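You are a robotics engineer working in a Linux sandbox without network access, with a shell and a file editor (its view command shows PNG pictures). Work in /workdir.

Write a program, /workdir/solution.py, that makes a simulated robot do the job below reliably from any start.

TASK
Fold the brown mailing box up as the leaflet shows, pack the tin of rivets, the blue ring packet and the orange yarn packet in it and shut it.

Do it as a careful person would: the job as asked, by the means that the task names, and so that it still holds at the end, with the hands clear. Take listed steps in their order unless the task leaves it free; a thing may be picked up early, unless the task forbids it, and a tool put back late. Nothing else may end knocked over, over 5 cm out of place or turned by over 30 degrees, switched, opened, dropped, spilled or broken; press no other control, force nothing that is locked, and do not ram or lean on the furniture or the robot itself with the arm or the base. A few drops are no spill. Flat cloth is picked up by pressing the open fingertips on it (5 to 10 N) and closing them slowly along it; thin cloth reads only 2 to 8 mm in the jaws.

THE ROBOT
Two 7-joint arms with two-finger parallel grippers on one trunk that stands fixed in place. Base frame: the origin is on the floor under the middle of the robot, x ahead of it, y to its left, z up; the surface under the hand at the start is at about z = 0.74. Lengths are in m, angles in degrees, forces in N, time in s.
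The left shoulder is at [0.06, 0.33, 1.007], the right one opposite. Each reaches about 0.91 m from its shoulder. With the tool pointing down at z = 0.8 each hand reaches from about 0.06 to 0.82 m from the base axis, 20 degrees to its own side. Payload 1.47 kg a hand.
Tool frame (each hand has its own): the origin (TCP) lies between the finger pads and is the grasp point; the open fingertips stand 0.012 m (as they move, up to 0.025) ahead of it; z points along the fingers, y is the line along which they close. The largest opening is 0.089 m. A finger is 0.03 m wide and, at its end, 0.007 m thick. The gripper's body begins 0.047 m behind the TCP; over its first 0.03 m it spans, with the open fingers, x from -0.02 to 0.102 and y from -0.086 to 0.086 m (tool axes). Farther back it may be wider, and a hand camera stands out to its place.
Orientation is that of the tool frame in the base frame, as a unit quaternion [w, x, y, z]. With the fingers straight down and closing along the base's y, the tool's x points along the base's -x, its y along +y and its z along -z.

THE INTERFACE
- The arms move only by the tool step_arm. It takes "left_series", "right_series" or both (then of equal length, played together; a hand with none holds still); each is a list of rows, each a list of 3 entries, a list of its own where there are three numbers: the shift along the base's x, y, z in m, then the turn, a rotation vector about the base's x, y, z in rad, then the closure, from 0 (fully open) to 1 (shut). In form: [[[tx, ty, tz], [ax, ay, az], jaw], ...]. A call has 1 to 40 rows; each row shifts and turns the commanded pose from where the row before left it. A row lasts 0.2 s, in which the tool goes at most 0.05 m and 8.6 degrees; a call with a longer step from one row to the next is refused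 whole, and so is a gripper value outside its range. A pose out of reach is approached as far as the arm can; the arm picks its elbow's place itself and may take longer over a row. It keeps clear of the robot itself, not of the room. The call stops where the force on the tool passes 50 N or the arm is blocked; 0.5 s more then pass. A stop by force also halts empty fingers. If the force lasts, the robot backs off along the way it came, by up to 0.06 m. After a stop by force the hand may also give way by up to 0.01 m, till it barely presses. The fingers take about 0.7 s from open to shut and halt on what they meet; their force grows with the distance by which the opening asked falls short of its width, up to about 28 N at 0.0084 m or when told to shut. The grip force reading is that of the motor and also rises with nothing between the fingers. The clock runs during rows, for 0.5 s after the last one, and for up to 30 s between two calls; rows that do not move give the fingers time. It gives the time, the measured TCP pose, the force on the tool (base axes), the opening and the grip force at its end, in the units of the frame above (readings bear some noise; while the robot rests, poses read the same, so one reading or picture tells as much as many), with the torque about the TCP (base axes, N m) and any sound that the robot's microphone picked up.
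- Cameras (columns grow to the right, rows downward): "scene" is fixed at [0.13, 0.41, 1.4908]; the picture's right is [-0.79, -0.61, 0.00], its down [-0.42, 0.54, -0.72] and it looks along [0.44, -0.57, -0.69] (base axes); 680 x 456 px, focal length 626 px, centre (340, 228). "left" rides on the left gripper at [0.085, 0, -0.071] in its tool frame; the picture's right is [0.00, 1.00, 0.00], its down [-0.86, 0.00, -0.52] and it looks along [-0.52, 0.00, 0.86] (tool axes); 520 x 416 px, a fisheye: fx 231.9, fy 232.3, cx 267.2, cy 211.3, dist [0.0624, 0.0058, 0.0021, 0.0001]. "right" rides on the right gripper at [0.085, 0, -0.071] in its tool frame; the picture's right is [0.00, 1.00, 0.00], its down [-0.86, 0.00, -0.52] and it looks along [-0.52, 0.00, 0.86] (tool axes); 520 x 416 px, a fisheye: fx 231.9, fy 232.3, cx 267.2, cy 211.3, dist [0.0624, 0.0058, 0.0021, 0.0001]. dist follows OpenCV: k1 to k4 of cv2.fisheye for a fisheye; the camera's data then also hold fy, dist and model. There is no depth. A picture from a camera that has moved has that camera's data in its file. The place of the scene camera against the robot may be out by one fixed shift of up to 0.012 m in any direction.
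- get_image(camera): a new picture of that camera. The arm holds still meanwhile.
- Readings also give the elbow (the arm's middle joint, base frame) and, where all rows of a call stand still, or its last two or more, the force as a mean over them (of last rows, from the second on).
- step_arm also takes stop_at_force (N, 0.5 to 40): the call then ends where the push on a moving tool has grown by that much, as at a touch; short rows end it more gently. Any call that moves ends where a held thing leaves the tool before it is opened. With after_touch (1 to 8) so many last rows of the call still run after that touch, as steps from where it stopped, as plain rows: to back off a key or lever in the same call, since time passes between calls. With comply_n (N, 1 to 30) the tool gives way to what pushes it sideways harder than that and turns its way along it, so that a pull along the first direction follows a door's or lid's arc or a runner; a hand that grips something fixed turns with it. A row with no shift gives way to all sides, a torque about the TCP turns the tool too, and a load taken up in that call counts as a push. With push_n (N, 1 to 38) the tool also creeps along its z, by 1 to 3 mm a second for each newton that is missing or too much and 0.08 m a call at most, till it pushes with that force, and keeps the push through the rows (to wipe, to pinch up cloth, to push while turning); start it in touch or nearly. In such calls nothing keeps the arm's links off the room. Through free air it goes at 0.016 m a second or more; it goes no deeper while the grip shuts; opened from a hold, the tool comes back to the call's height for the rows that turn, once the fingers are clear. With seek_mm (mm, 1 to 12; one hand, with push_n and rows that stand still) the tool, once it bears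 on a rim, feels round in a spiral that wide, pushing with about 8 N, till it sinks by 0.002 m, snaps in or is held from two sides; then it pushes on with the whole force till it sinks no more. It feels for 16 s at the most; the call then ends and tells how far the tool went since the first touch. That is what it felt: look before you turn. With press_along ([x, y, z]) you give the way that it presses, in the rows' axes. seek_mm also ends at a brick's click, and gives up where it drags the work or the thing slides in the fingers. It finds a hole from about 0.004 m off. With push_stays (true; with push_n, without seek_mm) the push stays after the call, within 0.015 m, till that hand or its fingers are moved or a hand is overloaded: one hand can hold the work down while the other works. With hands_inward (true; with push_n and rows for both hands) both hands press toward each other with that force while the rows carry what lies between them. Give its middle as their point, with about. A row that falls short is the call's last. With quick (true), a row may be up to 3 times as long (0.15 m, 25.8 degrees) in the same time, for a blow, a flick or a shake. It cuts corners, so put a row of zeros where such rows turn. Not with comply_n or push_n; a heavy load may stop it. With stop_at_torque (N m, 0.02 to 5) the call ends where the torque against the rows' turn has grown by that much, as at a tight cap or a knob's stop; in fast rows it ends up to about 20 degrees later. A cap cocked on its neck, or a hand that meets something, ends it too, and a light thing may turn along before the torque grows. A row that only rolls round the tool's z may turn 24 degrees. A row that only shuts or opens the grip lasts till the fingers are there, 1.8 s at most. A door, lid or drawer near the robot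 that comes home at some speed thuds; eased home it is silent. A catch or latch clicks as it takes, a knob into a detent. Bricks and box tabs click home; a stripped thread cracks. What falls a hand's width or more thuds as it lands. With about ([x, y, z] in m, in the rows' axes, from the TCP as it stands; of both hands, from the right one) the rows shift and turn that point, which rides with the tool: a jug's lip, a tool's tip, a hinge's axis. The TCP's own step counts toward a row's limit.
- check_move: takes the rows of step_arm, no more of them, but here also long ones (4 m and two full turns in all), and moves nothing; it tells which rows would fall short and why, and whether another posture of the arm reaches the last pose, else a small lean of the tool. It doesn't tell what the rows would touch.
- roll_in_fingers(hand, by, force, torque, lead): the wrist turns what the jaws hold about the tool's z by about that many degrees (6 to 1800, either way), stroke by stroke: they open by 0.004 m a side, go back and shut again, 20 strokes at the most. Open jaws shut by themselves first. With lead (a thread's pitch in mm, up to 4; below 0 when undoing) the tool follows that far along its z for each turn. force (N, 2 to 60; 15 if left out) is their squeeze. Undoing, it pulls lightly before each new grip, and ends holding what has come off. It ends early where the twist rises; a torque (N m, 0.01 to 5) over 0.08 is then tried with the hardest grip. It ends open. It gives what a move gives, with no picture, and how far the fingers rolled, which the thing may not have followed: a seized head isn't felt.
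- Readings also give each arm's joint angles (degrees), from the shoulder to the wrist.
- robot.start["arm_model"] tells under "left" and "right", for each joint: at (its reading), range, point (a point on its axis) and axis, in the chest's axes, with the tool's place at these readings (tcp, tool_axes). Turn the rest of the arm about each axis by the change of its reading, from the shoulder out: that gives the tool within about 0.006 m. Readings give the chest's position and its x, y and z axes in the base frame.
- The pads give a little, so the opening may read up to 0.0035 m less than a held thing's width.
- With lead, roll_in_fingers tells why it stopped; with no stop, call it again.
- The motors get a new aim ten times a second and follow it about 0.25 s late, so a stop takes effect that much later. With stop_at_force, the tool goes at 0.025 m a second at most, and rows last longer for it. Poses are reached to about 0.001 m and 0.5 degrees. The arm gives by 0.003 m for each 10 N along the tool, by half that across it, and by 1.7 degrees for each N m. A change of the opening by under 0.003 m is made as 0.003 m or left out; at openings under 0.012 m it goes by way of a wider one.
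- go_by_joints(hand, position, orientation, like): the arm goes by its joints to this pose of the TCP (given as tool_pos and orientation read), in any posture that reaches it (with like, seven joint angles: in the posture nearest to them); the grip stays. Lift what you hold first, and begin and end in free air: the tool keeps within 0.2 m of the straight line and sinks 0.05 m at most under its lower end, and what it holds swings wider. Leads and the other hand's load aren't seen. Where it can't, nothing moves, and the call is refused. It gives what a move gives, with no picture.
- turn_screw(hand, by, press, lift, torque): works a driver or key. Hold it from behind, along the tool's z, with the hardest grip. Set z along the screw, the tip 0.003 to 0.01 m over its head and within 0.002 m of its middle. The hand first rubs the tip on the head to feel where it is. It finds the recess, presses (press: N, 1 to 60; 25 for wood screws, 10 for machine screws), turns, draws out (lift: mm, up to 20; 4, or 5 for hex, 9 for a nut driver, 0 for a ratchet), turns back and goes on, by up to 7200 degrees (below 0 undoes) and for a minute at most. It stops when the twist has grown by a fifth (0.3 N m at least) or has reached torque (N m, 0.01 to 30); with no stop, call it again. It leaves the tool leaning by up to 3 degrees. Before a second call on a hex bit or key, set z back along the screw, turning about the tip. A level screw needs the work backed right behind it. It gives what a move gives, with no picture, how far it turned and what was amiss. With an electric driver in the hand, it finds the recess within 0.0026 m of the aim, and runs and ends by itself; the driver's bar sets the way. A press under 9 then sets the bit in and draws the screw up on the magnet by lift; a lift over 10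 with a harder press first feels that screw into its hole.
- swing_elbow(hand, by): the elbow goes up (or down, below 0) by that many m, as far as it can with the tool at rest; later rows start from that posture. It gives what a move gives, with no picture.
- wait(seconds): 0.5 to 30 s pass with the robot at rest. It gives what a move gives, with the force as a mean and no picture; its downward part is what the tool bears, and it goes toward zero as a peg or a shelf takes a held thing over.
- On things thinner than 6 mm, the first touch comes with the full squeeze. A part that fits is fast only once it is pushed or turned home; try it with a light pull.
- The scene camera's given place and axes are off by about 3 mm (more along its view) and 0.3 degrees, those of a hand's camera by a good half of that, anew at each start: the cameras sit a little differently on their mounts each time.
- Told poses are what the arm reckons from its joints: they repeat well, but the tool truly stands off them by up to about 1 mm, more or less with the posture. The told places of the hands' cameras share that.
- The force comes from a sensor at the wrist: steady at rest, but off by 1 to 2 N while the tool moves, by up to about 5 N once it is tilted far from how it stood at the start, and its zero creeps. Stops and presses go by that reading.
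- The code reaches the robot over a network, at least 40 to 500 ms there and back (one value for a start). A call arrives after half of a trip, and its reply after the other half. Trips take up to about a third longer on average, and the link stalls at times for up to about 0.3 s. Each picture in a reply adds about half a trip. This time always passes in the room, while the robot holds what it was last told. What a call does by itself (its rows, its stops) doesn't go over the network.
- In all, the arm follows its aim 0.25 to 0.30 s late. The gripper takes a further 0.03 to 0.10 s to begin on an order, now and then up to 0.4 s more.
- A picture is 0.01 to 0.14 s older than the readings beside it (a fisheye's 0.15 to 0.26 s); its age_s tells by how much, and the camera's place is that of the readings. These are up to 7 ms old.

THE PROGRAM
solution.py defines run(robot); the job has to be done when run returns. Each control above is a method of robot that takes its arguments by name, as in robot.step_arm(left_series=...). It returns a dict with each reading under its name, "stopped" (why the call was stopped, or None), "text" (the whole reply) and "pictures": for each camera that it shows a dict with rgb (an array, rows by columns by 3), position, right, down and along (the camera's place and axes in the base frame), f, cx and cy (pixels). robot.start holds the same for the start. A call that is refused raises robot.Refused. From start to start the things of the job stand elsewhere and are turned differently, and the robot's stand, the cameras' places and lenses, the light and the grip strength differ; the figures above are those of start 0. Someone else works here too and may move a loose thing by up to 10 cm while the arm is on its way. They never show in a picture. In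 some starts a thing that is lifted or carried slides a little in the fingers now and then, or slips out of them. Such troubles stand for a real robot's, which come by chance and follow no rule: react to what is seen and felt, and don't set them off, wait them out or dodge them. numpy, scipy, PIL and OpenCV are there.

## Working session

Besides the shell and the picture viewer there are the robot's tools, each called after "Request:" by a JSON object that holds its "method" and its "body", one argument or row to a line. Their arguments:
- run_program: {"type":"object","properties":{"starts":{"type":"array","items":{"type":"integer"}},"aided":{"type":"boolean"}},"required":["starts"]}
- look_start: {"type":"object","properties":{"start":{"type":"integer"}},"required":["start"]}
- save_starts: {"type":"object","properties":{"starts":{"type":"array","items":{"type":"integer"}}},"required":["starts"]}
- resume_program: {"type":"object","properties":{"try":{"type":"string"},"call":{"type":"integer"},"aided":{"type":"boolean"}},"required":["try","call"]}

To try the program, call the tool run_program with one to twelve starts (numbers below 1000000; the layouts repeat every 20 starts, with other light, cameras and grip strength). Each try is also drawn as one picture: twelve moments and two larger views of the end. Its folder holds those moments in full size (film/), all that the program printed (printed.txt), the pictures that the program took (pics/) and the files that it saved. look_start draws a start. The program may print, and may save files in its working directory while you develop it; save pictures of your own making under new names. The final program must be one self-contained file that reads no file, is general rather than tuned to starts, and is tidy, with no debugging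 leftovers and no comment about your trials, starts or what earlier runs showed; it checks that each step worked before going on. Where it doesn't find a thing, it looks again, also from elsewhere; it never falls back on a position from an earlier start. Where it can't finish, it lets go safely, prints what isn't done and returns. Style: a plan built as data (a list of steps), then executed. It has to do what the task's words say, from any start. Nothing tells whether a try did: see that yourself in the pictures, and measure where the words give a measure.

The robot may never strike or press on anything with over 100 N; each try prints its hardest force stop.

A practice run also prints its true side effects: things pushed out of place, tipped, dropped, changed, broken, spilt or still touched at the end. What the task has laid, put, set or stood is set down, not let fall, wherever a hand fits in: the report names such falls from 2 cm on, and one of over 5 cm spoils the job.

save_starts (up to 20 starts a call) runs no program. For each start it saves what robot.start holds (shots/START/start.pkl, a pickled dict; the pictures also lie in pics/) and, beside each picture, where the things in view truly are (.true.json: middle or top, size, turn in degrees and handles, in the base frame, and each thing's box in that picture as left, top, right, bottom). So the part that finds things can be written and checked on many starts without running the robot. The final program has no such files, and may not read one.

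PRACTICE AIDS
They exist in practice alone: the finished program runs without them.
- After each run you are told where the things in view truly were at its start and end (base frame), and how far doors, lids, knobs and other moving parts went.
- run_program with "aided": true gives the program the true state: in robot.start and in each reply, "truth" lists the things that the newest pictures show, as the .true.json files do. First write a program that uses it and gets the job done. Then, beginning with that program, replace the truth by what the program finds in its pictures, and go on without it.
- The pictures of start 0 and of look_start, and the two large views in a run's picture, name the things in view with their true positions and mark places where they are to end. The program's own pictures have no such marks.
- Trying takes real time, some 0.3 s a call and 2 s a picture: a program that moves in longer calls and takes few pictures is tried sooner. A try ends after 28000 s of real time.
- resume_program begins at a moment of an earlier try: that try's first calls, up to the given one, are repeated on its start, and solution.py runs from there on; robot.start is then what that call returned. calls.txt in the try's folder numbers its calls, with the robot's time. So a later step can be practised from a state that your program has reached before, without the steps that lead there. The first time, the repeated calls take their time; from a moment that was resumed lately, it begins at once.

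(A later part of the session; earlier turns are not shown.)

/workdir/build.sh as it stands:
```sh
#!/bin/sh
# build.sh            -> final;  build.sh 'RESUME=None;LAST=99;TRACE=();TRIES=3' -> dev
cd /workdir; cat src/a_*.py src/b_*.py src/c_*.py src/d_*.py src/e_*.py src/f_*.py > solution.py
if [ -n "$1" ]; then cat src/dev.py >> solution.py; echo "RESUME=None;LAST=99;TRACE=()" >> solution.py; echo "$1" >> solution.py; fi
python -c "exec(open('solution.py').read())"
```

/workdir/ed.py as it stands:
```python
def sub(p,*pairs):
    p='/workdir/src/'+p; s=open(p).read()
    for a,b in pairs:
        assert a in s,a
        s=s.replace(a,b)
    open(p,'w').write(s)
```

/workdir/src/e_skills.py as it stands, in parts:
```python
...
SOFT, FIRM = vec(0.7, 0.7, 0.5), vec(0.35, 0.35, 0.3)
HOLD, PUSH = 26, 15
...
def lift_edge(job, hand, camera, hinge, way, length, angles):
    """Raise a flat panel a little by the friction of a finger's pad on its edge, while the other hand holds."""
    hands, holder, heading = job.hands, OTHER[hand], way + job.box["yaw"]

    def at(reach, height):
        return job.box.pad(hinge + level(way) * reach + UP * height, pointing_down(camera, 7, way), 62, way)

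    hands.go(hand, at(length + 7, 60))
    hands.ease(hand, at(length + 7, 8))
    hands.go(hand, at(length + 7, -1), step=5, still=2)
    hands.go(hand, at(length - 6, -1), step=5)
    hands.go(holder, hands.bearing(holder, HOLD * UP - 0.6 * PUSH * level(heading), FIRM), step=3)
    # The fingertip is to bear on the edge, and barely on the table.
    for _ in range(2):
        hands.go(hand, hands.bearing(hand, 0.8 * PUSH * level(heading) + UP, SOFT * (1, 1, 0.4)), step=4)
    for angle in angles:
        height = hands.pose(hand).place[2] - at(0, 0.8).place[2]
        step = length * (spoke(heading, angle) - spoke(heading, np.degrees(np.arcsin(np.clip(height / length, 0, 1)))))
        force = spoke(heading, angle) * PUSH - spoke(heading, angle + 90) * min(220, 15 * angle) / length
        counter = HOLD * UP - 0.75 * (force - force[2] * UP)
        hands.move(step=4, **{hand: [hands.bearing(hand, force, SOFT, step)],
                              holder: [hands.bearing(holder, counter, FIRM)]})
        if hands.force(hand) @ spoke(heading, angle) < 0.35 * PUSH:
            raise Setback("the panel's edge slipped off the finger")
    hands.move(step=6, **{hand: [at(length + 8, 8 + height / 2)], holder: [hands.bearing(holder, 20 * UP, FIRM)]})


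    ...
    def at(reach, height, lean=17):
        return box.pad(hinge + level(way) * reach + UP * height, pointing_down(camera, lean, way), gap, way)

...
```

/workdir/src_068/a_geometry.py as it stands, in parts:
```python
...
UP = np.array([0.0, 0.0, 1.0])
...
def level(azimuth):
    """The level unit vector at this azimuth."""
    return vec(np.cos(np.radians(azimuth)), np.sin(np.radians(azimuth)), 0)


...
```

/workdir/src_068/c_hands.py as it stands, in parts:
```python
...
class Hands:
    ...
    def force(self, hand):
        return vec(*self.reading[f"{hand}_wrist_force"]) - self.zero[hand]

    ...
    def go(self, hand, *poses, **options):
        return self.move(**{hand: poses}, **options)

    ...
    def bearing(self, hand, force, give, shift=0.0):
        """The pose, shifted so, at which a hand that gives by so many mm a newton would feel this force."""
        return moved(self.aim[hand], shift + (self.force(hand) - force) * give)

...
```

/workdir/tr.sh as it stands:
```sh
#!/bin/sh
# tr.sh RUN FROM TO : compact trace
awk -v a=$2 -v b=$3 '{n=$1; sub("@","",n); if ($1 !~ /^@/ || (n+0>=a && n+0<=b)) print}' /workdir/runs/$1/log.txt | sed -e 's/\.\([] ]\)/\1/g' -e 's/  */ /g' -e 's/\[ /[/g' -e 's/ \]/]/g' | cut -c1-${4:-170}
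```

Request:
{"method": "run_program", "body": {
  "starts": [100,114,118,109,49,204],
  "aided": true
}}

```text
start 100: the program ran to its end; ended at 229 s after 121 calls; force stops 0; side effects: none; picture: runs/070_start100/film.png
truly, at the start (base frame, m): brown mailing box middle [0.569, -0.113, 0.741], turned 158.0 degrees; tin of rivets middle [0.588, 0.152, 0.754], turned -38.0 degrees; brown mailing box inside top [0.568, -0.114, 0.743], turned 158.0 degrees; blue ring packet middle [0.638, 0.215, 0.754], turned -38.0 degrees; orange yarn packet middle [0.686, 0.276, 0.754], turned -38.0 degrees; brown mailing box right back ear middle [0.441, -0.167, 0.741], turned to 0.0 degrees (shut 90.0, open 0.0); brown mailing box right side middle [0.477, -0.076, 0.741], turned to 0.0 degrees (shut 90.0, open 0.0); brown mailing box right lid wing middle [0.413, -0.262, 0.741], turned to 0.0 degrees (shut 90.0, open 0.0); brown mailing box back wall middle [0.532, -0.205, 0.741], turned to -0.0 degrees (shut 90.0, open 0.0); brown mailing box lid middle [0.497, -0.292, 0.741], turned to 0.0 degrees (shut 90.0, open 0.0); brown mailing box right front ear middle [0.515, 0.019, 0.741], turned to -0.0 degrees (shut 90.0, open 0.0); brown mailing box left back ear middle [0.624, -0.241, 0.741], turned to 0.0 degrees (shut 90.0, open 0.0); brown mailing box lid flap middle [0.464, -0.375, 0.741], turned to 0.0 degrees (shut 90.0, open 0.0); brown mailing box left lid wing middle [0.579, -0.328, 0.741], turned to 0.0 degrees (shut 90.0, open 0.0); brown mailing box front wall middle [0.606, -0.02, 0.741], turned to -0.0 degrees (shut 90.0, open 0.0); brown mailing box left side middle [0.661, -0.149, 0.741], turned to -0.0 degrees (shut 90.0,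 open 0.0)
truly, at the end (base frame, m): brown mailing box middle [0.552, -0.131, 0.742], turned 178.0 degrees; tin of rivets middle [0.588, 0.152, 0.754], turned -38.0 degrees; brown mailing box inside top [0.552, -0.133, 0.743], turned 178.0 degrees; blue ring packet middle [0.638, 0.215, 0.754], turned -38.0 degrees; orange yarn packet middle [0.686, 0.276, 0.754], turned -38.0 degrees; brown mailing box right back ear middle [0.466, -0.227, 0.763], turned to 0.1 degrees (shut 90.0, open 0.0); brown mailing box right front ear middle [0.471, -0.027, 0.763], turned to 0.0 degrees (shut 90.0, open 0.0); brown mailing box left back ear middle [0.632, -0.232, 0.763], turned to 0.1 degrees (shut 90.0, open 0.0); brown mailing box left front ear middle [0.637, -0.032, 0.763], turned to 0.0 degrees (shut 90.0, open 0.0); brown mailing box inner wall middle [0.556, 0.02, 0.742], turned to -0.0 degrees (shut 90.0, open 0.0); brown mailing box wall top middle [0.555, -0.006, 0.742], turned to -0.0 degrees (shut 90.0, open 0.0); brown mailing box back wall middle [0.549, -0.23, 0.742], turned to -0.0 degrees (shut 90.0, open 0.0); brown mailing box front wall middle [0.554, -0.032, 0.742], turned to 0.1 degrees (shut 90.0, open 0.0); brown mailing box lid middle [0.546, -0.324, 0.742], turned to -0.0 degrees (shut 90.0, open 0.0); brown mailing box right side middle [0.469, -0.129, 0.763], turned to 72.7 degrees (shut 90.0, open 0.0); brown mailing box right lid wing middle [0.457, -0.325, 0.742], turned to 0.1 degrees (shut 90.0, open 0.0)
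truly, parts that move: brown mailing box right back ear turns from 90 (shut) to 0 (open) degrees: 0 at the start, 0 to 0.1 on the way, 0.1 at the end; brown mailing box right side turns from 90 (shut) to 0 (open) degrees: 0 at the start, 0 to 124.4 on the way, 72.7 at the end; brown mailing box right lid wing turns from 90 (shut) to 0 (open) degrees: 0 at the start, 0 to 0.1 on the way, 0.1 at the end; brown mailing box back wall turns from 90 (shut) to 0 (open) degrees: -0 at the start, -0 to 0.1 on the way, -0 at the end; brown mailing box lid turns from 90 (shut) to 0 (open) degrees: 0 at the start, -0.1 to 0 on the way, -0 at the end; brown mailing box right front ear turns from 90 (shut) to 0 (open) degrees: -0 at the start, -0 to -0 on the way, 0 at the end; brown mailing box left back ear turns from 90 (shut) to 0 (open) degrees: 0 at the start, 0 to 0.2 on the way, 0.1 at the end; brown mailing box lid flap turns from 90 (shut) to 0 (open) degrees: 0 at the start, 0 to 0.1 on the way, 0.1 at the end

start 114: the program ran to its end; ended at 236 s after 130 calls; force stops 1, the hardest at 57 N; side effects: none; picture: runs/070_start114/film.png
truly, at the start (base frame, m): brown mailing box middle [0.496, -0.154, 0.741], turned -180.0 degrees; tin of rivets middle [0.502, 0.196, 0.754], turned -89.0 degrees; brown mailing box inside top [0.496, -0.156, 0.743], turned -180.0 degrees; blue ring packet middle [0.582, 0.197, 0.754], turned -89.0 degrees; orange yarn packet middle [0.66, 0.198, 0.754], turned -89.0 degrees; brown mailing box right side middle [0.397, -0.155, 0.741], turned to -0.0 degrees (shut 90.0, open 0.0); brown mailing box right back ear middle [0.398, -0.253, 0.741], turned to 0.0 degrees (shut 90.0, open 0.0); brown mailing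 box back wall middle [0.497, -0.253, 0.741], turned to -0.0 degrees (shut 90.0, open 0.0); brown mailing box right front ear middle [0.396, -0.053, 0.741], turned to -0.0 degrees (shut 90.0, open 0.0); brown mailing box right lid wing middle [0.408, -0.351, 0.741], turned to 0.0 degrees (shut 90.0, open 0.0); brown mailing box front wall middle [0.496, -0.055, 0.741], turned to -0.0 degrees (shut 90.0, open 0.0); brown mailing box lid middle [0.497, -0.347, 0.741], turned to 0.0 degrees (shut 90.0, open 0.0); small picking board middle [0.582, 0.197, 0.743], turned -89.0 degrees; brown mailing box left side middle [0.595, -0.153, 0.741], turned to -0.0 degrees (shut 90.0, open 0.0); brown mailing box wall top middle [0.495, -0.029, 0.741], turned to -0.0 degrees (shut 90.0, open 0.0); brown mailing box left back ear middle [0.596, -0.252, 0.741], turned to 0.0 degrees (shut 90.0, open 0.0)
truly, at the end (base frame, m): brown mailing box middle [0.421, -0.128, 0.742], turned -178.0 degrees; tin of rivets middle [0.502, 0.196, 0.754], turned -89.0 degrees; brown mailing box inside top [0.421, -0.129, 0.743], turned -178.0 degrees; blue ring packet middle [0.582, 0.197, 0.754], turned -89.0 degrees; orange yarn packet middle [0.66, 0.198, 0.754], turned -89.0 degrees; brown mailing box right back ear middle [0.341, -0.229, 0.763], turned to 0.2 degrees (shut 90.0, open 0.0); brown mailing box right front ear middle [0.334, -0.029, 0.763], turned to 0.1 degrees (shut 90.0, open 0.0); brown mailing box left back ear middle [0.507, -0.224, 0.763], turned to 0.4 degrees (shut 90.0, open 0.0); brown mailing box left front ear middle [0.5, -0.023, 0.763], turned to 0.1 degrees (shut 90.0, open 0.0); brown mailing box wall top middle [0.417, -0.003, 0.742], turned to -0.0 degrees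 (shut 90.0, open 0.0); brown mailing box inner wall middle [0.416, 0.023, 0.742], turned to -0.0 degrees (shut 90.0, open 0.0); brown mailing box back wall middle [0.424, -0.227, 0.742], turned to -0.0 degrees (shut 90.0, open 0.0); brown mailing box front wall middle [0.417, -0.029, 0.742], turned to 0.0 degrees (shut 90.0, open 0.0); brown mailing box lid middle [0.427, -0.321, 0.741], turned to 0.0 degrees (shut 90.0, open 0.0); brown mailing box right side middle [0.338, -0.131, 0.763], turned to 72.4 degrees (shut 90.0, open 0.0); brown mailing box right lid wing middle [0.338, -0.327, 0.742], turned to 0.3 degrees (shut 90.0, open 0.0)
truly, parts that move: brown mailing box right side turns from 90 (shut) to 0 (open) degrees: -0 at the start, -0 to 123.8 on the way, 72.4 at the end; brown mailing box right back ear turns from 90 (shut) to 0 (open) degrees: 0 at the start, 0 to 0.2 on the way, 0.2 at the end; brown mailing box back wall turns from 90 (shut) to 0 (open) degrees: -0 at the start, -0 to 0.2 on the way, -0 at the end; brown mailing box right front ear turns from 90 (shut) to 0 (open) degrees: -0 at the start, -0 to 0.1 on the way, 0.1 at the end; brown mailing box right lid wing turns from 90 (shut) to 0 (open) degrees: 0 at the start, 0 to 0.3 on the way, 0.3 at the end; brown mailing box front wall turns from 90 (shut) to 0 (open) degrees: -0 at the start, -0 to 0.1 on the way, 0 at the end; brown mailing box lid turns from 90 (shut) to 0 (open) degrees: 0 at the start, -0.3 to 0 on the way, 0 at the end; brown mailing box left side turns from 90 (shut) to 0 (open) degrees: -0 at the start, -0 to 125.9 on the way, 73.8 at the end

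start 118: the program ran to its end; ended at 267 s after 145 calls; force stops 1, the hardest at 50 N; side effects: none; picture: runs/070_start118/film.png
truly, at the start (base frame, m): brown mailing box middle [0.623, -0.187, 0.741], turned 169.0 degrees; tin of rivets middle [0.613, 0.102, 0.754], turned 77.0 degrees; brown mailing box inside top [0.623, -0.188, 0.743], turned 169.0 degrees; blue ring packet middle [0.535, 0.12, 0.754], turned 77.0 degrees; orange yarn packet middle [0.459, 0.138, 0.754], turned 77.0 degrees; small picking board middle [0.535, 0.12, 0.743], turned 77.0 degrees; brown mailing box right side middle [0.526, -0.167, 0.741], turned to -0.0 degrees (shut 90.0, open 0.0); brown mailing box right back ear middle [0.507, -0.264, 0.741], turned to 0.0 degrees (shut 90.0, open 0.0); brown mailing box right front ear middle [0.546, -0.068, 0.741], turned to -0.0 degrees (shut 90.0, open 0.0); brown mailing box right lid wing middle [0.498, -0.362, 0.741], turned to 0.0 degrees (shut 90.0, open 0.0); brown mailing box back wall middle [0.604, -0.284, 0.741], turned to -0.0 degrees (shut 90.0, open 0.0); red club t-shirt middle [0.561, 0.378, 0.77], its own corners (two of the hem, then the upper outer ends) [[0.527, 0.362, 0.747], [0.554, 0.36, 0.741], [0.619, 0.292, 0.741], [0.533, 0.478, 0.741]], the middle of its top edge [0.604, 0.404, 0.741], 21% lying open; brown mailing box inner wall middle [0.652, -0.039, 0.741], turned to 0.0 degrees (shut 90.0, open 0.0); brown mailing box front wall middle [0.642, -0.089, 0.741], turned to -0.0 degrees (shut 90.0, open 0.0); brown mailing box wall top middle [0.647, -0.064, 0.741], turned to -0.0 degrees (shut 90.0, open 0.0); brown mailing box lid middle [0.586, -0.376, 0.741], turned to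 0.0 degrees (shut 90.0, open 0.0)
truly, at the end (base frame, m): brown mailing box middle [0.455, -0.128, 0.742], turned -178.0 degrees; tin of rivets middle [0.613, 0.102, 0.754], turned 77.0 degrees; brown mailing box inside top [0.455, -0.129, 0.743], turned -178.0 degrees; blue ring packet middle [0.535, 0.12, 0.754], turned 77.0 degrees; orange yarn packet middle [0.459, 0.138, 0.754], turned 77.0 degrees; brown mailing box right front ear middle [0.369, -0.028, 0.763], turned to 0.0 degrees (shut 90.0, open 0.0); brown mailing box right back ear middle [0.374, -0.229, 0.763], turned to 0.2 degrees (shut 90.0, open 0.0); brown mailing box left back ear middle [0.54, -0.224, 0.763], turned to 0.2 degrees (shut 90.0, open 0.0); brown mailing box inner wall middle [0.45, 0.023, 0.742], turned to -0.0 degrees (shut 90.0, open 0.0); brown mailing box wall top middle [0.451, -0.003, 0.742], turned to -0.0 degrees (shut 90.0, open 0.0); brown mailing box left front ear middle [0.535, -0.024, 0.763], turned to 0.0 degrees (shut 90.0, open 0.0); brown mailing box back wall middle [0.457, -0.227, 0.742], turned to 0.0 degrees (shut 90.0, open 0.0); brown mailing box front wall middle [0.452, -0.028, 0.742], turned to 0.2 degrees (shut 90.0, open 0.0); brown mailing box lid middle [0.46, -0.321, 0.742], turned to -0.0 degrees (shut 90.0, open 0.0); brown mailing box right side middle [0.371, -0.13, 0.763], turned to 72.5 degrees (shut 90.0, open 0.0); brown mailing box right lid wing middle [0.371, -0.326, 0.742], turned to 0.1 degrees (shut 90.0, open 0.0)
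truly, parts that move: brown mailing box right side turns from 90 (shut) to 0 (open) degrees: -0 at the start, -0 to 124 on the way, 72.5 at the end; brown mailing box right back ear turns from 90 (shut) to 0 (open) degrees: 0 at the start, 0 to 0.2 on the way, 0.2 at the end; brown mailing box right front ear turns from 90 (shut) to 0 (open) degrees: -0 at the start, -0 to -0 on the way, 0 at the end; brown mailing box right lid wing turns from 90 (shut) to 0 (open) degrees: 0 at the start, 0 to 0.2 on the way, 0.1 at the end; brown mailing box back wall turns from 90 (shut) to 0 (open) degrees: -0 at the start, -0 to 0.1 on the way, 0 at the end; brown mailing box inner wall turns from 90 (shut) to 0 (open) degrees: 0 at the start, 0 to 0 on the way, -0 at the end; brown mailing box front wall turns from 90 (shut) to 0 (open) degrees: -0 at the start, -0 to 0.4 on the way, 0.2 at the end; brown mailing box wall top turns from 90 (shut) to 0 (open) degrees: -0 at the start, -0 to -0 on the way, -0 at the end

start 109: the program ran to its end; ended at 186 s after 99 calls; force stops 0; side effects: none; picture: runs/070_start109/film.png
truly, at the start (base frame, m): brown mailing box middle [0.402, -0.054, 0.741], turned 178.0 degrees; tin of rivets middle [0.366, 0.262, 0.754], turned -78.0 degrees; brown mailing box inside top [0.402, -0.056, 0.743], turned 178.0 degrees; blue ring packet middle [0.444, 0.278, 0.754], turned -78.0 degrees; orange yarn packet middle [0.52, 0.294, 0.754], turned -78.0 degrees; small picking board middle [0.444, 0.278, 0.743], turned -78.0 degrees; red club t-shirt middle [0.461, 0.528, 0.77], its own corners (two of the hem, then the upper outer ends) [[0.427, 0.512, 0.747], [0.454, 0.51, 0.741], [0.519, 0.442, 0.741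], [0.433, 0.628, 0.741]], the middle of its top edge [0.503, 0.554, 0.741], 21% lying open; brown mailing box left front ear middle [0.504, 0.044, 0.741], turned to -0.0 degrees (shut 90.0, open 0.0); brown mailing box front wall middle [0.405, 0.045, 0.741], turned to -0.0 degrees (shut 90.0, open 0.0); brown mailing box left side middle [0.501, -0.058, 0.741], turned to 0.0 degrees (shut 90.0, open 0.0); brown mailing box wall top middle [0.406, 0.071, 0.741], turned to -0.0 degrees (shut 90.0, open 0.0); brown mailing box inner wall middle [0.407, 0.096, 0.741], turned to 0.0 degrees (shut 90.0, open 0.0); box folding leaflet middle [0.702, -0.087, 0.873], turned -94.0 degrees; brown mailing box right front ear middle [0.306, 0.051, 0.741], turned to -0.0 degrees (shut 90.0, open 0.0); brown mailing box left back ear middle [0.497, -0.156, 0.741], turned to 0.0 degrees (shut 90.0, open 0.0); brown mailing box right side middle [0.303, -0.051, 0.741], turned to 0.0 degrees (shut 90.0, open 0.0)
truly, at the end (base frame, m): brown mailing box middle [0.421, -0.131, 0.742], turned -178.0 degrees; tin of rivets middle [0.366, 0.262, 0.754], turned -78.0 degrees; brown mailing box inside top [0.422, -0.133, 0.743], turned -178.0 degrees; blue ring packet middle [0.444, 0.278, 0.754], turned -78.0 degrees; orange yarn packet middle [0.52, 0.294, 0.754], turned -78.0 degrees; brown mailing box right back ear middle [0.341, -0.232, 0.763], turned to 0.1 degrees (shut 90.0, open 0.0); brown mailing box right front ear middle [0.335, -0.032, 0.763], turned to 0.0 degrees (shut 90.0, open 0.0); brown mailing box left back ear middle [0.507, -0.227, 0.763], turned to 0.3 degrees (shut 90.0, open 0.0); brown mailing box left front ear middle [0.501, -0.027, 0.763], turned to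 0.0 degrees (shut 90.0, open 0.0); brown mailing box back wall middle [0.425, -0.231, 0.742], turned to 0.0 degrees (shut 90.0, open 0.0); brown mailing box inner wall middle [0.417, 0.019, 0.742], turned to -0.0 degrees (shut 90.0, open 0.0); brown mailing box wall top middle [0.418, -0.006, 0.742], turned to -0.0 degrees (shut 90.0, open 0.0); brown mailing box front wall middle [0.418, -0.032, 0.742], turned to 0.1 degrees (shut 90.0, open 0.0); brown mailing box lid middle [0.427, -0.324, 0.742], turned to -0.0 degrees (shut 90.0, open 0.0); brown mailing box right side middle [0.338, -0.134, 0.763], turned to 72.3 degrees (shut 90.0, open 0.0); brown mailing box right lid wing middle [0.338, -0.33, 0.742], turned to 0.3 degrees (shut 90.0, open 0.0)
truly, parts that move: brown mailing box left front ear turns from 90 (shut) to 0 (open) degrees: -0 at the start, -0 to -0 on the way, 0 at the end; brown mailing box front wall turns from 90 (shut) to 0 (open) degrees: -0 at the start, -0 to 0.1 on the way, 0.1 at the end; brown mailing box left side turns from 90 (shut) to 0 (open) degrees: 0 at the start, 0 to 125.9 on the way, 73.9 at the end; brown mailing box wall top turns from 90 (shut) to 0 (open) degrees: -0 at the start, -0 to -0 on the way, -0 at the end; brown mailing box inner wall turns from 90 (shut) to 0 (open) degrees: 0 at the start, 0 to 0 on the way, -0 at the end; brown mailing box right front ear turns from 90 (shut) to 0 (open) degrees: -0 at the start, -0 to -0 on the way, 0 at the end; brown mailing box left back ear turns from 90 (shut) to 0 (open) degrees: 0 at the start, 0 to 0.3 on the way, 0.3 at the end; brown mailing box right side turns from 90 (shut) to 0 (open) degrees: 0 at the start, 0 to 123.6 on the way, 72.3 at the end

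start 49: the program ran to its end; ended at 211 s after 120 calls; force stops 1, the hardest at 50 N; side effects: none; picture: runs/070_start49/film.png
truly, at the start (base frame, m): brown mailing box middle [0.402, -0.054, 0.741], turned 178.0 degrees; tin of rivets middle [0.366, 0.262, 0.754], turned -78.0 degrees; brown mailing box inside top [0.402, -0.056, 0.743], turned 178.0 degrees; blue ring packet middle [0.444, 0.278, 0.754], turned -78.0 degrees; orange yarn packet middle [0.52, 0.294, 0.754], turned -78.0 degrees; red club t-shirt middle [0.461, 0.528, 0.77], its own corners (two of the hem, then the upper outer ends) [[0.427, 0.512, 0.747], [0.454, 0.51, 0.741], [0.519, 0.442, 0.741], [0.433, 0.628, 0.741]], the middle of its top edge [0.503, 0.554, 0.741], 21% lying open; brown mailing box left side middle [0.501, -0.058, 0.741], turned to 0.0 degrees (shut 90.0, open 0.0); brown mailing box left front ear middle [0.504, 0.044, 0.741], turned to -0.0 degrees (shut 90.0, open 0.0); small picking board middle [0.444, 0.278, 0.743], turned -78.0 degrees; brown mailing box front wall middle [0.405, 0.045, 0.741], turned to -0.0 degrees (shut 90.0, open 0.0); brown mailing box wall top middle [0.406, 0.071, 0.741], turned to -0.0 degrees (shut 90.0, open 0.0); box folding leaflet middle [0.702, -0.087, 0.873], turned -94.0 degrees; brown mailing box inner wall middle [0.407, 0.096, 0.741], turned to 0.0 degrees (shut 90.0, open 0.0); brown mailing box left back ear middle [0.497, -0.156, 0.741], turned to 0.0 degrees (shut 90.0, open 0.0); brown mailing box back wall middle [0.398, -0.154, 0.741], turned to -0.0 degrees (shut 90.0, open 0.0); brown mailing box right side middle [0.303, -0.051, 0.741], turned to 0.0 degrees (shut 90.0, open 0.0)
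truly, at the end (base frame, m): brown mailing box middle [0.43, -0.138, 0.742], turned -178.0 degrees; tin of rivets middle [0.366, 0.262, 0.754], turned -78.0 degrees; brown mailing box inside top [0.43, -0.14, 0.743], turned -178.0 degrees; blue ring packet middle [0.444, 0.278, 0.754], turned -78.0 degrees; orange yarn packet middle [0.52, 0.294, 0.754], turned -78.0 degrees; brown mailing box right back ear middle [0.351, -0.24, 0.763], turned to 0.1 degrees (shut 90.0, open 0.0); brown mailing box right front ear middle [0.342, -0.04, 0.763], turned to 0.0 degrees (shut 90.0, open 0.0); brown mailing box left back ear middle [0.517, -0.233, 0.763], turned to 0.3 degrees (shut 90.0, open 0.0); brown mailing box back wall middle [0.434, -0.237, 0.742], turned to 0.0 degrees (shut 90.0, open 0.0); brown mailing box inner wall middle [0.424, 0.012, 0.742], turned to 0.0 degrees (shut 90.0, open 0.0); brown mailing box wall top middle [0.425, -0.013, 0.742], turned to 0.0 degrees (shut 90.0, open 0.0); brown mailing box left front ear middle [0.508, -0.033, 0.763], turned to 0.0 degrees (shut 90.0, open 0.0); brown mailing box front wall middle [0.426, -0.039, 0.742], turned to 0.1 degrees (shut 90.0, open 0.0); brown mailing box lid middle [0.439, -0.331, 0.742], turned to -0.0 degrees (shut 90.0, open 0.0); brown mailing box right side middle [0.346, -0.142, 0.763], turned to 71.1 degrees (shut 90.0, open 0.0); brown mailing box right lid wing middle [0.35, -0.338, 0.742], turned to 0.2 degrees (shut 90.0, open 0.0)
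truly, parts that move: brown mailing box left side turns from 90 (shut) to 0 (open) degrees: 0 at the start, 0 to 127.8 on the way, 75 at the end; brown mailing box left front ear turns from 90 (shut) to 0 (open) degrees: -0 at the start, -0 to -0 on the way, 0 at the end; brown mailing box front wall turns from 90 (shut) to 0 (open) degrees: -0 at the start, -0 to 0.1 on the way, 0.1 at the end; brown mailing box wall top turns from 90 (shut) to 0 (open) degrees: -0 at the start, -0 to -0 on the way, 0 at the end; brown mailing box inner wall turns from 90 (shut) to 0 (open) degrees: 0 at the start, 0 to 0 on the way, 0 at the end; brown mailing box left back ear turns from 90 (shut) to 0 (open) degrees: 0 at the start, 0 to 0.3 on the way, 0.3 at the end; brown mailing box back wall turns from 90 (shut) to 0 (open) degrees: -0 at the start, -0 to 0.1 on the way, 0 at the end; brown mailing box right side turns from 90 (shut) to 0 (open) degrees: 0 at the start, 0 to 121.8 on the way, 71.1 at the end

start 204: the program ran to its end; ended at 248 s after 142 calls; force stops 1, the hardest at 50 N; side effects: none; picture: runs/070_start204/film.png
truly, at the start (base frame, m): brown mailing box middle [0.665, -0.262, 0.741], turned -173.0 degrees; tin of rivets middle [0.517, 0.032, 0.754], turned -40.0 degrees; brown mailing box inside top [0.665, -0.263, 0.743], turned -173.0 degrees; blue ring packet middle [0.569, 0.093, 0.754], turned -40.0 degrees; orange yarn packet middle [0.619, 0.153, 0.754], turned -40.0 degrees; small picking board middle [0.569, 0.093, 0.743], turned -40.0 degrees; brown mailing box right side middle [0.566, -0.275, 0.741], turned to -0.0 degrees (shut 90.0, open 0.0); brown mailing box right back ear middle [0.579, -0.372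, 0.741], turned to 0.0 degrees (shut 90.0, open 0.0); brown mailing box right front ear middle [0.553, -0.174, 0.741], turned to -0.0 degrees (shut 90.0, open 0.0); brown mailing box right lid wing middle [0.602, -0.468, 0.741], turned to 0.0 degrees (shut 90.0, open 0.0); brown mailing box back wall middle [0.677, -0.36, 0.741], turned to -0.0 degrees (shut 90.0, open 0.0); brown mailing box front wall middle [0.652, -0.163, 0.741], turned to -0.0 degrees (shut 90.0, open 0.0); brown mailing box wall top middle [0.648, -0.138, 0.741], turned to -0.0 degrees (shut 90.0, open 0.0); brown mailing box inner wall middle [0.645, -0.112, 0.741], turned to 0.0 degrees (shut 90.0, open 0.0); brown mailing box lid middle [0.69, -0.453, 0.741], turned to 0.0 degrees (shut 90.0, open 0.0); brown mailing box left side middle [0.763, -0.249, 0.741], turned to -0.0 degrees (shut 90.0, open 0.0)
truly, at the end (base frame, m): brown mailing box middle [0.541, -0.23, 0.742], turned -176.0 degrees; tin of rivets middle [0.517, 0.032, 0.754], turned -40.0 degrees; brown mailing box inside top [0.541, -0.232, 0.743], turned -176.0 degrees; blue ring packet middle [0.569, 0.093, 0.754], turned -40.0 degrees; orange yarn packet middle [0.619, 0.153, 0.754], turned -40.0 degrees; brown mailing box right front ear middle [0.45, -0.135, 0.763], turned to 0.0 degrees (shut 90.0, open 0.0); brown mailing box right back ear middle [0.465, -0.334, 0.763], turned to 0.1 degrees (shut 90.0, open 0.0); brown mailing box left back ear middle [0.631, -0.322, 0.763], turned to 0.3 degrees (shut 90.0, open 0.0); brown mailing box wall top middle [0.531, -0.105, 0.742], turned to -0.0 degrees (shut 90.0, open 0.0); brown mailing box inner wall middle [0.529, -0.08, 0.742], turned to -0.0 degrees (shut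 90.0, open 0.0); brown mailing box left front ear middle [0.616, -0.122, 0.763], turned to 0.0 degrees (shut 90.0, open 0.0); brown mailing box back wall middle [0.548, -0.329, 0.742], turned to 0.0 degrees (shut 90.0, open 0.0); brown mailing box front wall middle [0.533, -0.131, 0.742], turned to 0.1 degrees (shut 90.0, open 0.0); brown mailing box lid middle [0.555, -0.423, 0.742], turned to -0.0 degrees (shut 90.0, open 0.0); brown mailing box right side middle [0.458, -0.236, 0.763], turned to 73.1 degrees (shut 90.0, open 0.0); brown mailing box right lid wing middle [0.466, -0.432, 0.742], turned to 0.1 degrees (shut 90.0, open 0.0)
truly, parts that move: brown mailing box right side turns from 90 (shut) to 0 (open) degrees: -0 at the start, -0 to 125.1 on the way, 73.1 at the end; brown mailing box right back ear turns from 90 (shut) to 0 (open) degrees: 0 at the start, 0 to 0.1 on the way, 0.1 at the end; brown mailing box right front ear turns from 90 (shut) to 0 (open) degrees: -0 at the start, -0 to -0 on the way, 0 at the end; brown mailing box right lid wing turns from 90 (shut) to 0 (open) degrees: 0 at the start, 0 to 0.1 on the way, 0.1 at the end; brown mailing box back wall turns from 90 (shut) to 0 (open) degrees: -0 at the start, -0 to 0.1 on the way, 0 at the end; brown mailing box front wall turns from 90 (shut) to 0 (open) degrees: -0 at the start, -0 to 0.2 on the way, 0.1 at the end; brown mailing box wall top turns from 90 (shut) to 0 (open) degrees: -0 at the start, -0 to -0 on the way, -0 at the end; brown mailing box inner wall turns from 90 (shut) to 0 (open) degrees: 0 at the start, 0 to 0 on the way, -0 at the end
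```

```bash
cd /workdir && for s in 114 118 49 204 100; do echo == $s; ./tr.sh 070_start$s 0 999 | grep -v -e drag -e mount | awk '/ r\[/ || !/^ @/ || /stopped/' | awk '/^3 /{exit} !/^[012] /' | cut -c1-150 | awk '!/ns=(2[0-9]|[3-9][0-9]|1[0-9][0-9])\./'; done
```

```text
== 114
 @56 l[0.5 -17.5 8.1] g0 F[2.4 -1.4 21.9] r[98.1 12.2 64.2] g62 F[0.3 0.2 0] err[0.4 0.4] -0.4 
 @57 l[0.5 -17.4 8.1] g0 F[2 -1.5 21.9] r[98.4 11.9 12] g62 F[0.3 0.1 -0.1] err[0.4 0.4] -0.4 
 @58 l[0.4 -17.4 8.1] g0 F[1.6 -1.5 21.9] r[99.2 11.8 3.6] g65 F[5.7 4.7 14.2] err[0.4 0.4] -0.4 
 @59 ['stopped in row 3 (right hand): the force on the tool passed its limit at 57 N (the readings are from after the stop); the commanded pose is now
 @59 l[-0.2 -17 8.7] g0 F[0.8 -1.1 4.4] r[93.5 10.7 2.2] g70 F[1.1 0.1 3.3] err[-0.6 0.4] -0.2 
Could not fold up the near side: stopped in row 3 (right hand): the force on the tool passed its limit at 57 N (the readings are from after the stop);
 @60 l[-0.4 -17.3 8.6] g0 F[0.4 0.1 3.1] r[93.6 10.6 5.1] g80 F[-0.3 -0.1 0] err[-0.6 0.4] -0.2 
 @76 l[-0 -17.9 8] g0 F[1.8 -1.4 23.2] r[97.9 12.2 64.2] g62 F[-0.3 -0.1 0.2] err[-0.5 0.6] -0.3 
 @77 l[-0.1 -17.9 8] g0 F[1.6 -1.6 22.7] r[98 12.3 12.4] g62 F[0 0 0.2] err[-0.5 0.6] -0.3 
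 @78 l[-0.1 -17.9 8] g0 F[1.5 -1.4 22.7] r[98.3 12.4 4.3] g64 F[2.6 2.2 8.7] err[-0.5 0.6] -0.3 
 @79 l[-0.4 -18 8] g0 F[0.7 -0.8 21.8] r[87.5 10.8 4.1] g65 F[9.8 2.8 19.1] err[-0.5 0.6] -0.3 
 @80 l[-0.3 -18.1 8.1] g0 F[-1.7 0.3 21.7] r[87.5 10.8 4.1] g65 F[10 3.3 19.4] err[-0.5 0.6] -0.3 
 @81 l[-1.4 -17.7 8.2] g0 F[-2.6 0.1 22.6] r[86.9 13.2 5.6] g63 F[6.6 -3.1 0.1] err[-1.5 0.6] 0.8 
 @82 l[-1.6 -17.7 8.2] g0 F[-3.3 1.2 20.9] r[86 13.3 4.7] g64 F[11.2 1.2 4.4] err[-2.5 0.6] 0.8 
 @83 l[-2.4 -17.8 8.2] g0 F[-6.9 1 21.6] r[84.7 14.3 6.7] g64 F[11.9 -0.8 -0.5] err[-3.5 0.6] 1.2 ns=2.5
 @84 l[-2.5 -18 8.1] g0 F[-7.7 -1.1 25] r[83.8 14.1 8.7] g65 F[14.7 1.7 -0.2] err[-3.5 0.6] 1.2 ns=5.4
 @85 l[-2.7 -18 8.2] g0 F[-10.1 1.1 23] r[82.2 14.5 15.3] g65 F[14.5 -0.1 -0.6] err[-4.5 0.6] 1.8 ns=14.0
 @89 l[-2.7 -18 8.1] g0 F[-6.4 -2.2 24.9] r[98.7 12 23.8] g62 F[-0.2 0 -0.3] err[-4.5 0.6] 1.8 ns=18.6
 @90 l[-2.7 -17.9 8.1] g0 F[-5.3 -2.3 25.9] r[81.7 34.4 13.9] g62 F[0.2 -0 -0.4] err[-4.5 0.6] 1.8 ns=18.6
== 118
 @68 l[-0.1 -18.1 8.9] g0 F[1.5 -1.3 22.7] r[98.1 12.4 63.5] g62 F[-0.2 0.1 -0.3] err[-1.5 1.1] 0.2 
 @69 l[-0.1 -18 8.9] g0 F[1.7 -1.1 22.2] r[97.7 12 12.2] g62 F[0.1 0.1 0] err[-1.5 1.1] 0.2 
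 @70 l[-0.2 -18 8.9] g0 F[1.1 -1.2 22] r[98.8 12.1 4] g64 F[4 3.1 11.8] err[-1.5 1.1] 0.2 
 @71 l[-0.2 -18 8.9] g0 F[0.7 -0.8 21.9] r[87.7 10.8 4] g65 F[8.4 2 15.9] err[-1.5 1.1] 0.2 
 @72 l[-0.2 -18 8.9] g0 F[-2.8 0.1 20.9] r[87.6 10.8 3.9] g65 F[8.4 2.4 16] err[-1.5 1.1] 0.2 
 @73 l[-0.8 -18.1 8.9] g0 F[-3.4 0.7 20.7] r[87.1 11.8 4.6] g64 F[9.3 -3.8 3.3] err[-1.5 1.1] 0.3 
 @74 l[-0.8 -18.1 8.9] g0 F[-3.6 0.7 20.7] r[86.8 11.7 4.3] g65 F[11.2 0.8 5.2] err[-1.5 1.1] 0.3 
 @75 ['stopped in row 2 (left hand): the force on the tool passed its limit at 50 N (the readings are from after the stop); the commanded pose is now 
 @75 l[-1.8 -18.3 9.3] g0 F[0.1 0.1 1.2] r[85.3 12.4 4.9] g62 F[-0.1 0.1 -0.1] err[-5.5 1.1] 1.2 
Could not fold up the near side: stopped in row 2 (left hand): the force on the tool passed its limit at 50 N (the readings are from after the stop); 
 @91 l[-0.1 -17.7 8.7] g0 F[3.1 -2.6 23.3] r[98.2 11.5 63.9] g62 F[0.1 0.2 -0.4] err[-1 1] 0.2 
 @92 l[-0.1 -17.7 8.7] g0 F[2.6 -2.2 22.9] r[98.4 11.9 12.2] g62 F[0 -0.1 -0.2] err[-1 1] 0.2 
 @93 l[-0.2 -17.7 8.7] g0 F[2.5 -2.1 22.7] r[98 11.7 3.8] g64 F[4.5 3 12.8] err[-1 1] 0.2 
 @94 l[-0.2 -17.7 8.8] g0 F[2.3 -2 22.3] r[88.4 10 3.8] g65 F[9.1 2.7 16.5] err[-1 1] 0.2 
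 @95 l[-0.2 -17.6 8.9] g0 F[-3.3 1.6 20.6] r[88.3 9.9 3.9] g65 F[9.2 2.7 16.8] err[-1 1] 0.2 
 @96 l[-0.2 -18.1 8.8] g0 F[-2.5 0.7 21.2] r[87.3 11.6 4.5] g64 F[7.5 -3.1 1.8] err[-2 0] 1.1 
 @97 l[-0.3 -18.1 8.8] g0 F[-3.2 0.4 21.1] r[86.6 11.7 4.3] g65 F[11.8 0.4 4.9] err[-2 0] 1.1 
 @98 l[-0.6 -18.3 8.9] g0 F[-6.4 1 21.9] r[85.1 12.4 5.8] g64 F[11.4 0.8 -0.4] err[-3 0] 1.3 ns=2.7
 @99 l[-0.8 -18.2 8.9] g0 F[-7.1 -0.3 23.4] r[84.3 12.9 9.4] g65 F[13.4 -0.3 -0.6] err[-4 0] 2.0 ns=7.2
 @100 l[-1 -18.2 9] g0 F[-9.7 1.6 21.4] r[82.5 12.9 14.8] g65 F[15.1 0.8 -0.8] err[-4 0] 2.0 ns=14.4
== 49
 @45 l[0.1 -16.3 7.6] g0 F[1.9 -2.7 22.7] r[97.6 12 64.3] g62 F[0.6 0.2 0.2] err[-0.9 2.1] -0.3 
 @46 l[0.1 -16.2 7.6] g0 F[2.3 -2.9 23.2] r[98.4 12.3 11.5] g62 F[0.1 0.1 0] err[-0.9 2.1] -0.3 
 @47 l[0.2 -16.2 7.7] g0 F[1.8 -2.8 23] r[99.1 11.7 3.8] g64 F[6 4.9 14.8] err[-0.9 2.1] -0.3 
 @48 l[0.1 -16.2 7.7] g0 F[1.5 -2.6 23] r[93.4 11.2 2.8] g69 F[23.2 8.2 33.7] err[-0.9 2.1] -0.3 
 @49 l[0.2 -16.3 7.8] g0 F[-3.1 1.7 20.6] r[93 11.1 2.9] g69 F[22.8 7.6 33] err[-0.9 2.1] -0.3 
 @50 ['stopped in row 2 (left hand): the force on the tool passed its limit at 50 N (the readings are from after the stop); the commanded pose is now 
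 @50 l[1.3 -16.7 8.9] g0 F[0.8 -0.3 0.6] r[87.1 10.8 4.6] g62 F[0.4 -0.5 -0.1] err[-3.9 2.2] 0.2 
Could not fold up the near side: stopped in row 2 (left hand): the force on the tool passed its limit at 50 N (the readings are from after the stop); 
 @66 l[-2 -18.2 7.9] g0 F[3.2 -2.7 23.7] r[98.6 12 63.6] g62 F[-0.2 -0.1 0] err[-1.8 1.6] -0.0 
 @67 l[-2 -18.2 7.9] g0 F[2.7 -2.8 23.4] r[97.9 11.8 12.3] g62 F[-0.1 0.1 0.1] err[-1.8 1.6] -0.0 
 @68 l[-2 -18.2 7.9] g0 F[2.5 -2.5 23.2] r[98.7 11.8 4] g64 F[4.5 3.2 11.4] err[-1.8 1.6] -0.0 
 @69 l[-2.7 -17.9 8] g0 F[1.9 -2.2 22.6] r[86.4 11.1 4.4] g65 F[8.3 1.6 15.5] err[-2.8 1.7] -0.0 
 @70 l[-2.6 -17.9 8] g0 F[-3.9 1.3 21.1] r[86.3 11 4.3] g65 F[8.5 1.8 16.2] err[-2.8 1.7] -0.0 
 @71 l[-3.1 -17.7 8] g0 F[-4.5 1.6 21] r[86.2 12 4.9] g64 F[7.2 -3.3 0] err[-2.8 1.7] 0.2 
 @72 l[-3.1 -17.7 8] g0 F[-4.5 1.6 21.1] r[85.4 12.2 4.6] g65 F[12.3 1.6 3.8] err[-2.8 1.7] 0.4 
 @73 l[-3.6 -17.9 8.1] g0 F[-6.8 1.1 21.3] r[84.7 12.5 5.4] g64 F[12.2 -0.1 -0.4] err[-3.8 1.7] 0.9 
 @74 l[-3.9 -18.3 8] g0 F[-8 -0.6 24.1] r[83.8 12.8 9.1] g65 F[14.5 1.1 -0.5] err[-3.8 1.7] 1.0 ns=5.9
 @75 l[-4.3 -18.2 8.1] g0 F[-10.7 1.4 22.6] r[81.7 13.5 16] g65 F[13.6 -0.5 -0.5] err[-4.8 1.7] 1.2 ns=15.0
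 @79 l[-4.3 -18.2 8.1] g0 F[-6.9 -0.5 24.1] r[98.9 12.1 24.7] g62 F[0.1 0.2 0.1] err[-4.8 1.7] 1.2 ns=18.6
 @80 l[-4.2 -18.2 8] g0 F[-7.1 0.4 23.7] r[81.5 35.1 14.6] g62 F[-0.2 -0.2 -0.2] err[-4.8 1.7] 1.2 ns=18.6
== 204
 @65 l[-1.1 -17.5 8.3] g0 F[2.3 -2.2 20.5] r[98.1 11.1 64.2] g62 F[-0.1 0.2 0.4] err[-2.2 1.4] -0.0 
 @66 l[-1.1 -17.6 8.3] g0 F[2.2 -2.1 20.1] r[98 11.7 12.2] g62 F[0.2 -0 0.6] err[-2.2 1.4] -0.0 
 @67 l[-1.1 -17.6 8.3] g0 F[2 -2 20] r[98 11.9 4] g62 F[1.3 0.3 2.9] err[-2.2 1.4] -0.0 
 @68 l[-1.2 -17.6 8.3] g0 F[1.8 -1.7 19.8] r[88.6 11.7 3.6] g64 F[6.5 -1 4.7] err[-2.2 1.4] -0.0 
 @69 l[-1.1 -17.5 8.4] g0 F[-3.8 2.3 18.6] r[88.5 11.7 3.5] g64 F[6.6 -1.1 5] err[-2.2 1.4] -0.0 
 @70 l[-1.2 -17.5 8.3] g0 F[-3.8 2.2 18.6] r[88 11.8 3.3] g64 F[10.1 0.8 6.5] err[-2.2 1.4] -0.0 
 @71 l[-1.5 -17.7 8.3] g0 F[-4.1 2.3 18.4] r[87.6 11.8 3.2] g64 F[11.3 1 4] err[-2.2 1.4] -0.0 
 @72 ['stopped in row 1 (left hand): the force on the tool passed its limit at 50 N (the readings are from after the stop); the commanded pose is now 
 @72 l[-1.8 -18.6 9.3] g0 F[0.4 -0.7 1.4] r[85.2 12.8 3.4] g62 F[0.3 -0.3 1.9] err[-6.3 0.6] 1.7 
Could not fold up the near side: stopped in row 1 (left hand): the force on the tool passed its limit at 50 N (the readings are from after the stop); 
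 @88 l[-0.9 -17 8.1] g0 F[3.4 -4.6 20.9] r[97.7 12.3 64.2] g62 F[0.1 -0 -0.2] err[-2 1] 0.3 
 @89 l[-1 -17 8.1] g0 F[3.3 -4.2 20.9] r[97.5 12 11.9] g62 F[0 0 -0.3] err[-2 1] 0.3 
 @90 l[-1 -17 8] g0 F[3.2 -4.2 20.8] r[97.7 12 3.8] g62 F[1 0.3 2.9] err[-2 1] 0.3 
 @91 l[-1.1 -16.9 8] g0 F[3 -3.8 20.4] r[88.5 12 3.6] g64 F[7.1 1.4 5.7] err[-2 1] -0.2 
 @92 l[-1 -17 8.2] g0 F[-2.7 0.8 19.4] r[88.4 12.1 3.6] g64 F[7.3 1.2 6.1] err[-2 1] -0.2 
 @93 l[-1.2 -17 8.2] g0 F[-2.8 0.8 19.5] r[88 12.1 3.3] g65 F[11.3 -0.4 5.2] err[-2 1] 0.3 
 @94 l[-1.5 -17.1 8.2] g0 F[-3.1 0.8 19.4] r[87.6 12.3 3.4] g64 F[10.9 -0.3 3.5] err[-2 1] 0.5 
 @95 l[-2.4 -17.5 8.4] g0 F[-6.8 0.7 20.1] r[86.5 12.6 3.2] g64 F[12.9 0.1 0.4] err[-3 1.1] 0.7 
 @96 l[-2.6 -17.4 8.4] g0 F[-8.2 0.8 21.8] r[85.7 12.7 8.3] g64 F[12.8 -0.4 -0.3] err[-4 1.1] 0.7 ns=6.0
 @97 l[-2.6 -17.5 8.4] g0 F[-9 0.6 22.6] r[83.8 12.8 15.1] g65 F[15.2 1.7 -0.5] err[-4 1.1] 0.7 ns=15.1
== 100
 @67 l[-0.6 -17.2 8.3] g0 F[2.1 -0.8 20.7] r[97.2 12.9 64.2] g62 F[0.2 -0.3 0] err[-1.8 -0.3] 0.1 
 @68 l[-0.6 -17.2 8.3] g0 F[1.9 -0.7 20.5] r[97.3 12.2 11.6] g62 F[-0.1 -0.5 0.2] err[-1.8 -0.3] 0.1 
 @69 l[-0.6 -17.2 8.3] g0 F[1.8 -0.6 20.5] r[97 12.9 3.7] g62 F[0.5 1.5 2.5] err[-1.8 -0.3] 0.1 
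 @70 l[-0.6 -17.2 8.3] g0 F[1.6 -0.5 20.4] r[88 11.6 3.4] g64 F[6.6 1 5.3] err[-1.8 -0.3] 0.1 
 @71 l[-0.6 -17.3 8.4] g0 F[-3.3 0.7 20.6] r[87.9 11.6 3.4] g64 F[6.6 1 5.5] err[-1.8 -0.3] 0.1 
 @72 l[-0.6 -17.3 8.4] g0 F[-3.4 0.9 20.3] r[87.2 11.5 3.2] g64 F[10.6 -1.4 3.8] err[-1.8 -0.3] 0.1 
 @73 l[-0.7 -17.3 8.5] g0 F[-3.6 0.9 20.3] r[86.9 11.6 3.2] g65 F[11.7 0.1 4.8] err[-1.8 -0.3] 0.1 
 @74 l[-1.5 -17.6 8.5] g0 F[-8 1.6 19.3] r[85.7 12.2 3.6] g64 F[13 1.6 -0.2] err[-2.8 -0.4] 0.8 
 @75 l[-2 -17.7 8.3] g0 F[-9.4 1.1 21.8] r[84.7 12.8 8] g64 F[13.5 -0.9 -0.7] err[-3.8 -0.5] 1.2 ns=6.0
 @76 l[-2 -17.7 8.3] g0 F[-8.4 -0 23.6] r[83.2 13 14.5] g65 F[14.8 2 -1] err[-3.8 -0.5] 1.2 ns=15.0
```

```bash
cd /workdir && python - <<'E'
from ed import sub
sub('e_skills.py',('''    hands.go(hand, at(length + 7, -1), step=5, still=2)
    hands.go(hand, at(length - 6, -1), step=5)
    hands.go(holder, hands.bearing(holder, HOLD * UP - 0.6 * PUSH * level(heading), FIRM), step=3)
    # The fingertip is to bear on the edge, and barely on the table.
    for _ in range(2):
        hands.go(hand, hands.bearing(hand, 0.8 * PUSH * level(heading) + UP, SOFT * (1, 1, 0.4)), step=4)
''','''    hands.go(hand, at(length + 7, -0.7), step=5, still=1)
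    # The fingertip is to skim the table; bearing on it, it would jam.
    skimming = np.clip(0.14 * hands.force(hand)[2] - 1, -1, 1)
    hands.go(hand, at(length + 7, skimming), at(length - 6, skimming), step=7)
    hands.go(holder, hands.bearing(holder, HOLD * UP - 0.6 * PUSH * level(heading), FIRM), step=3)
'''))
E
./build.sh 'LAST=4;TRACE=(3,4);SPLIT=False;DIGITS=1;SHOW=["near side","far side"]'
```

```text
(no output)
```

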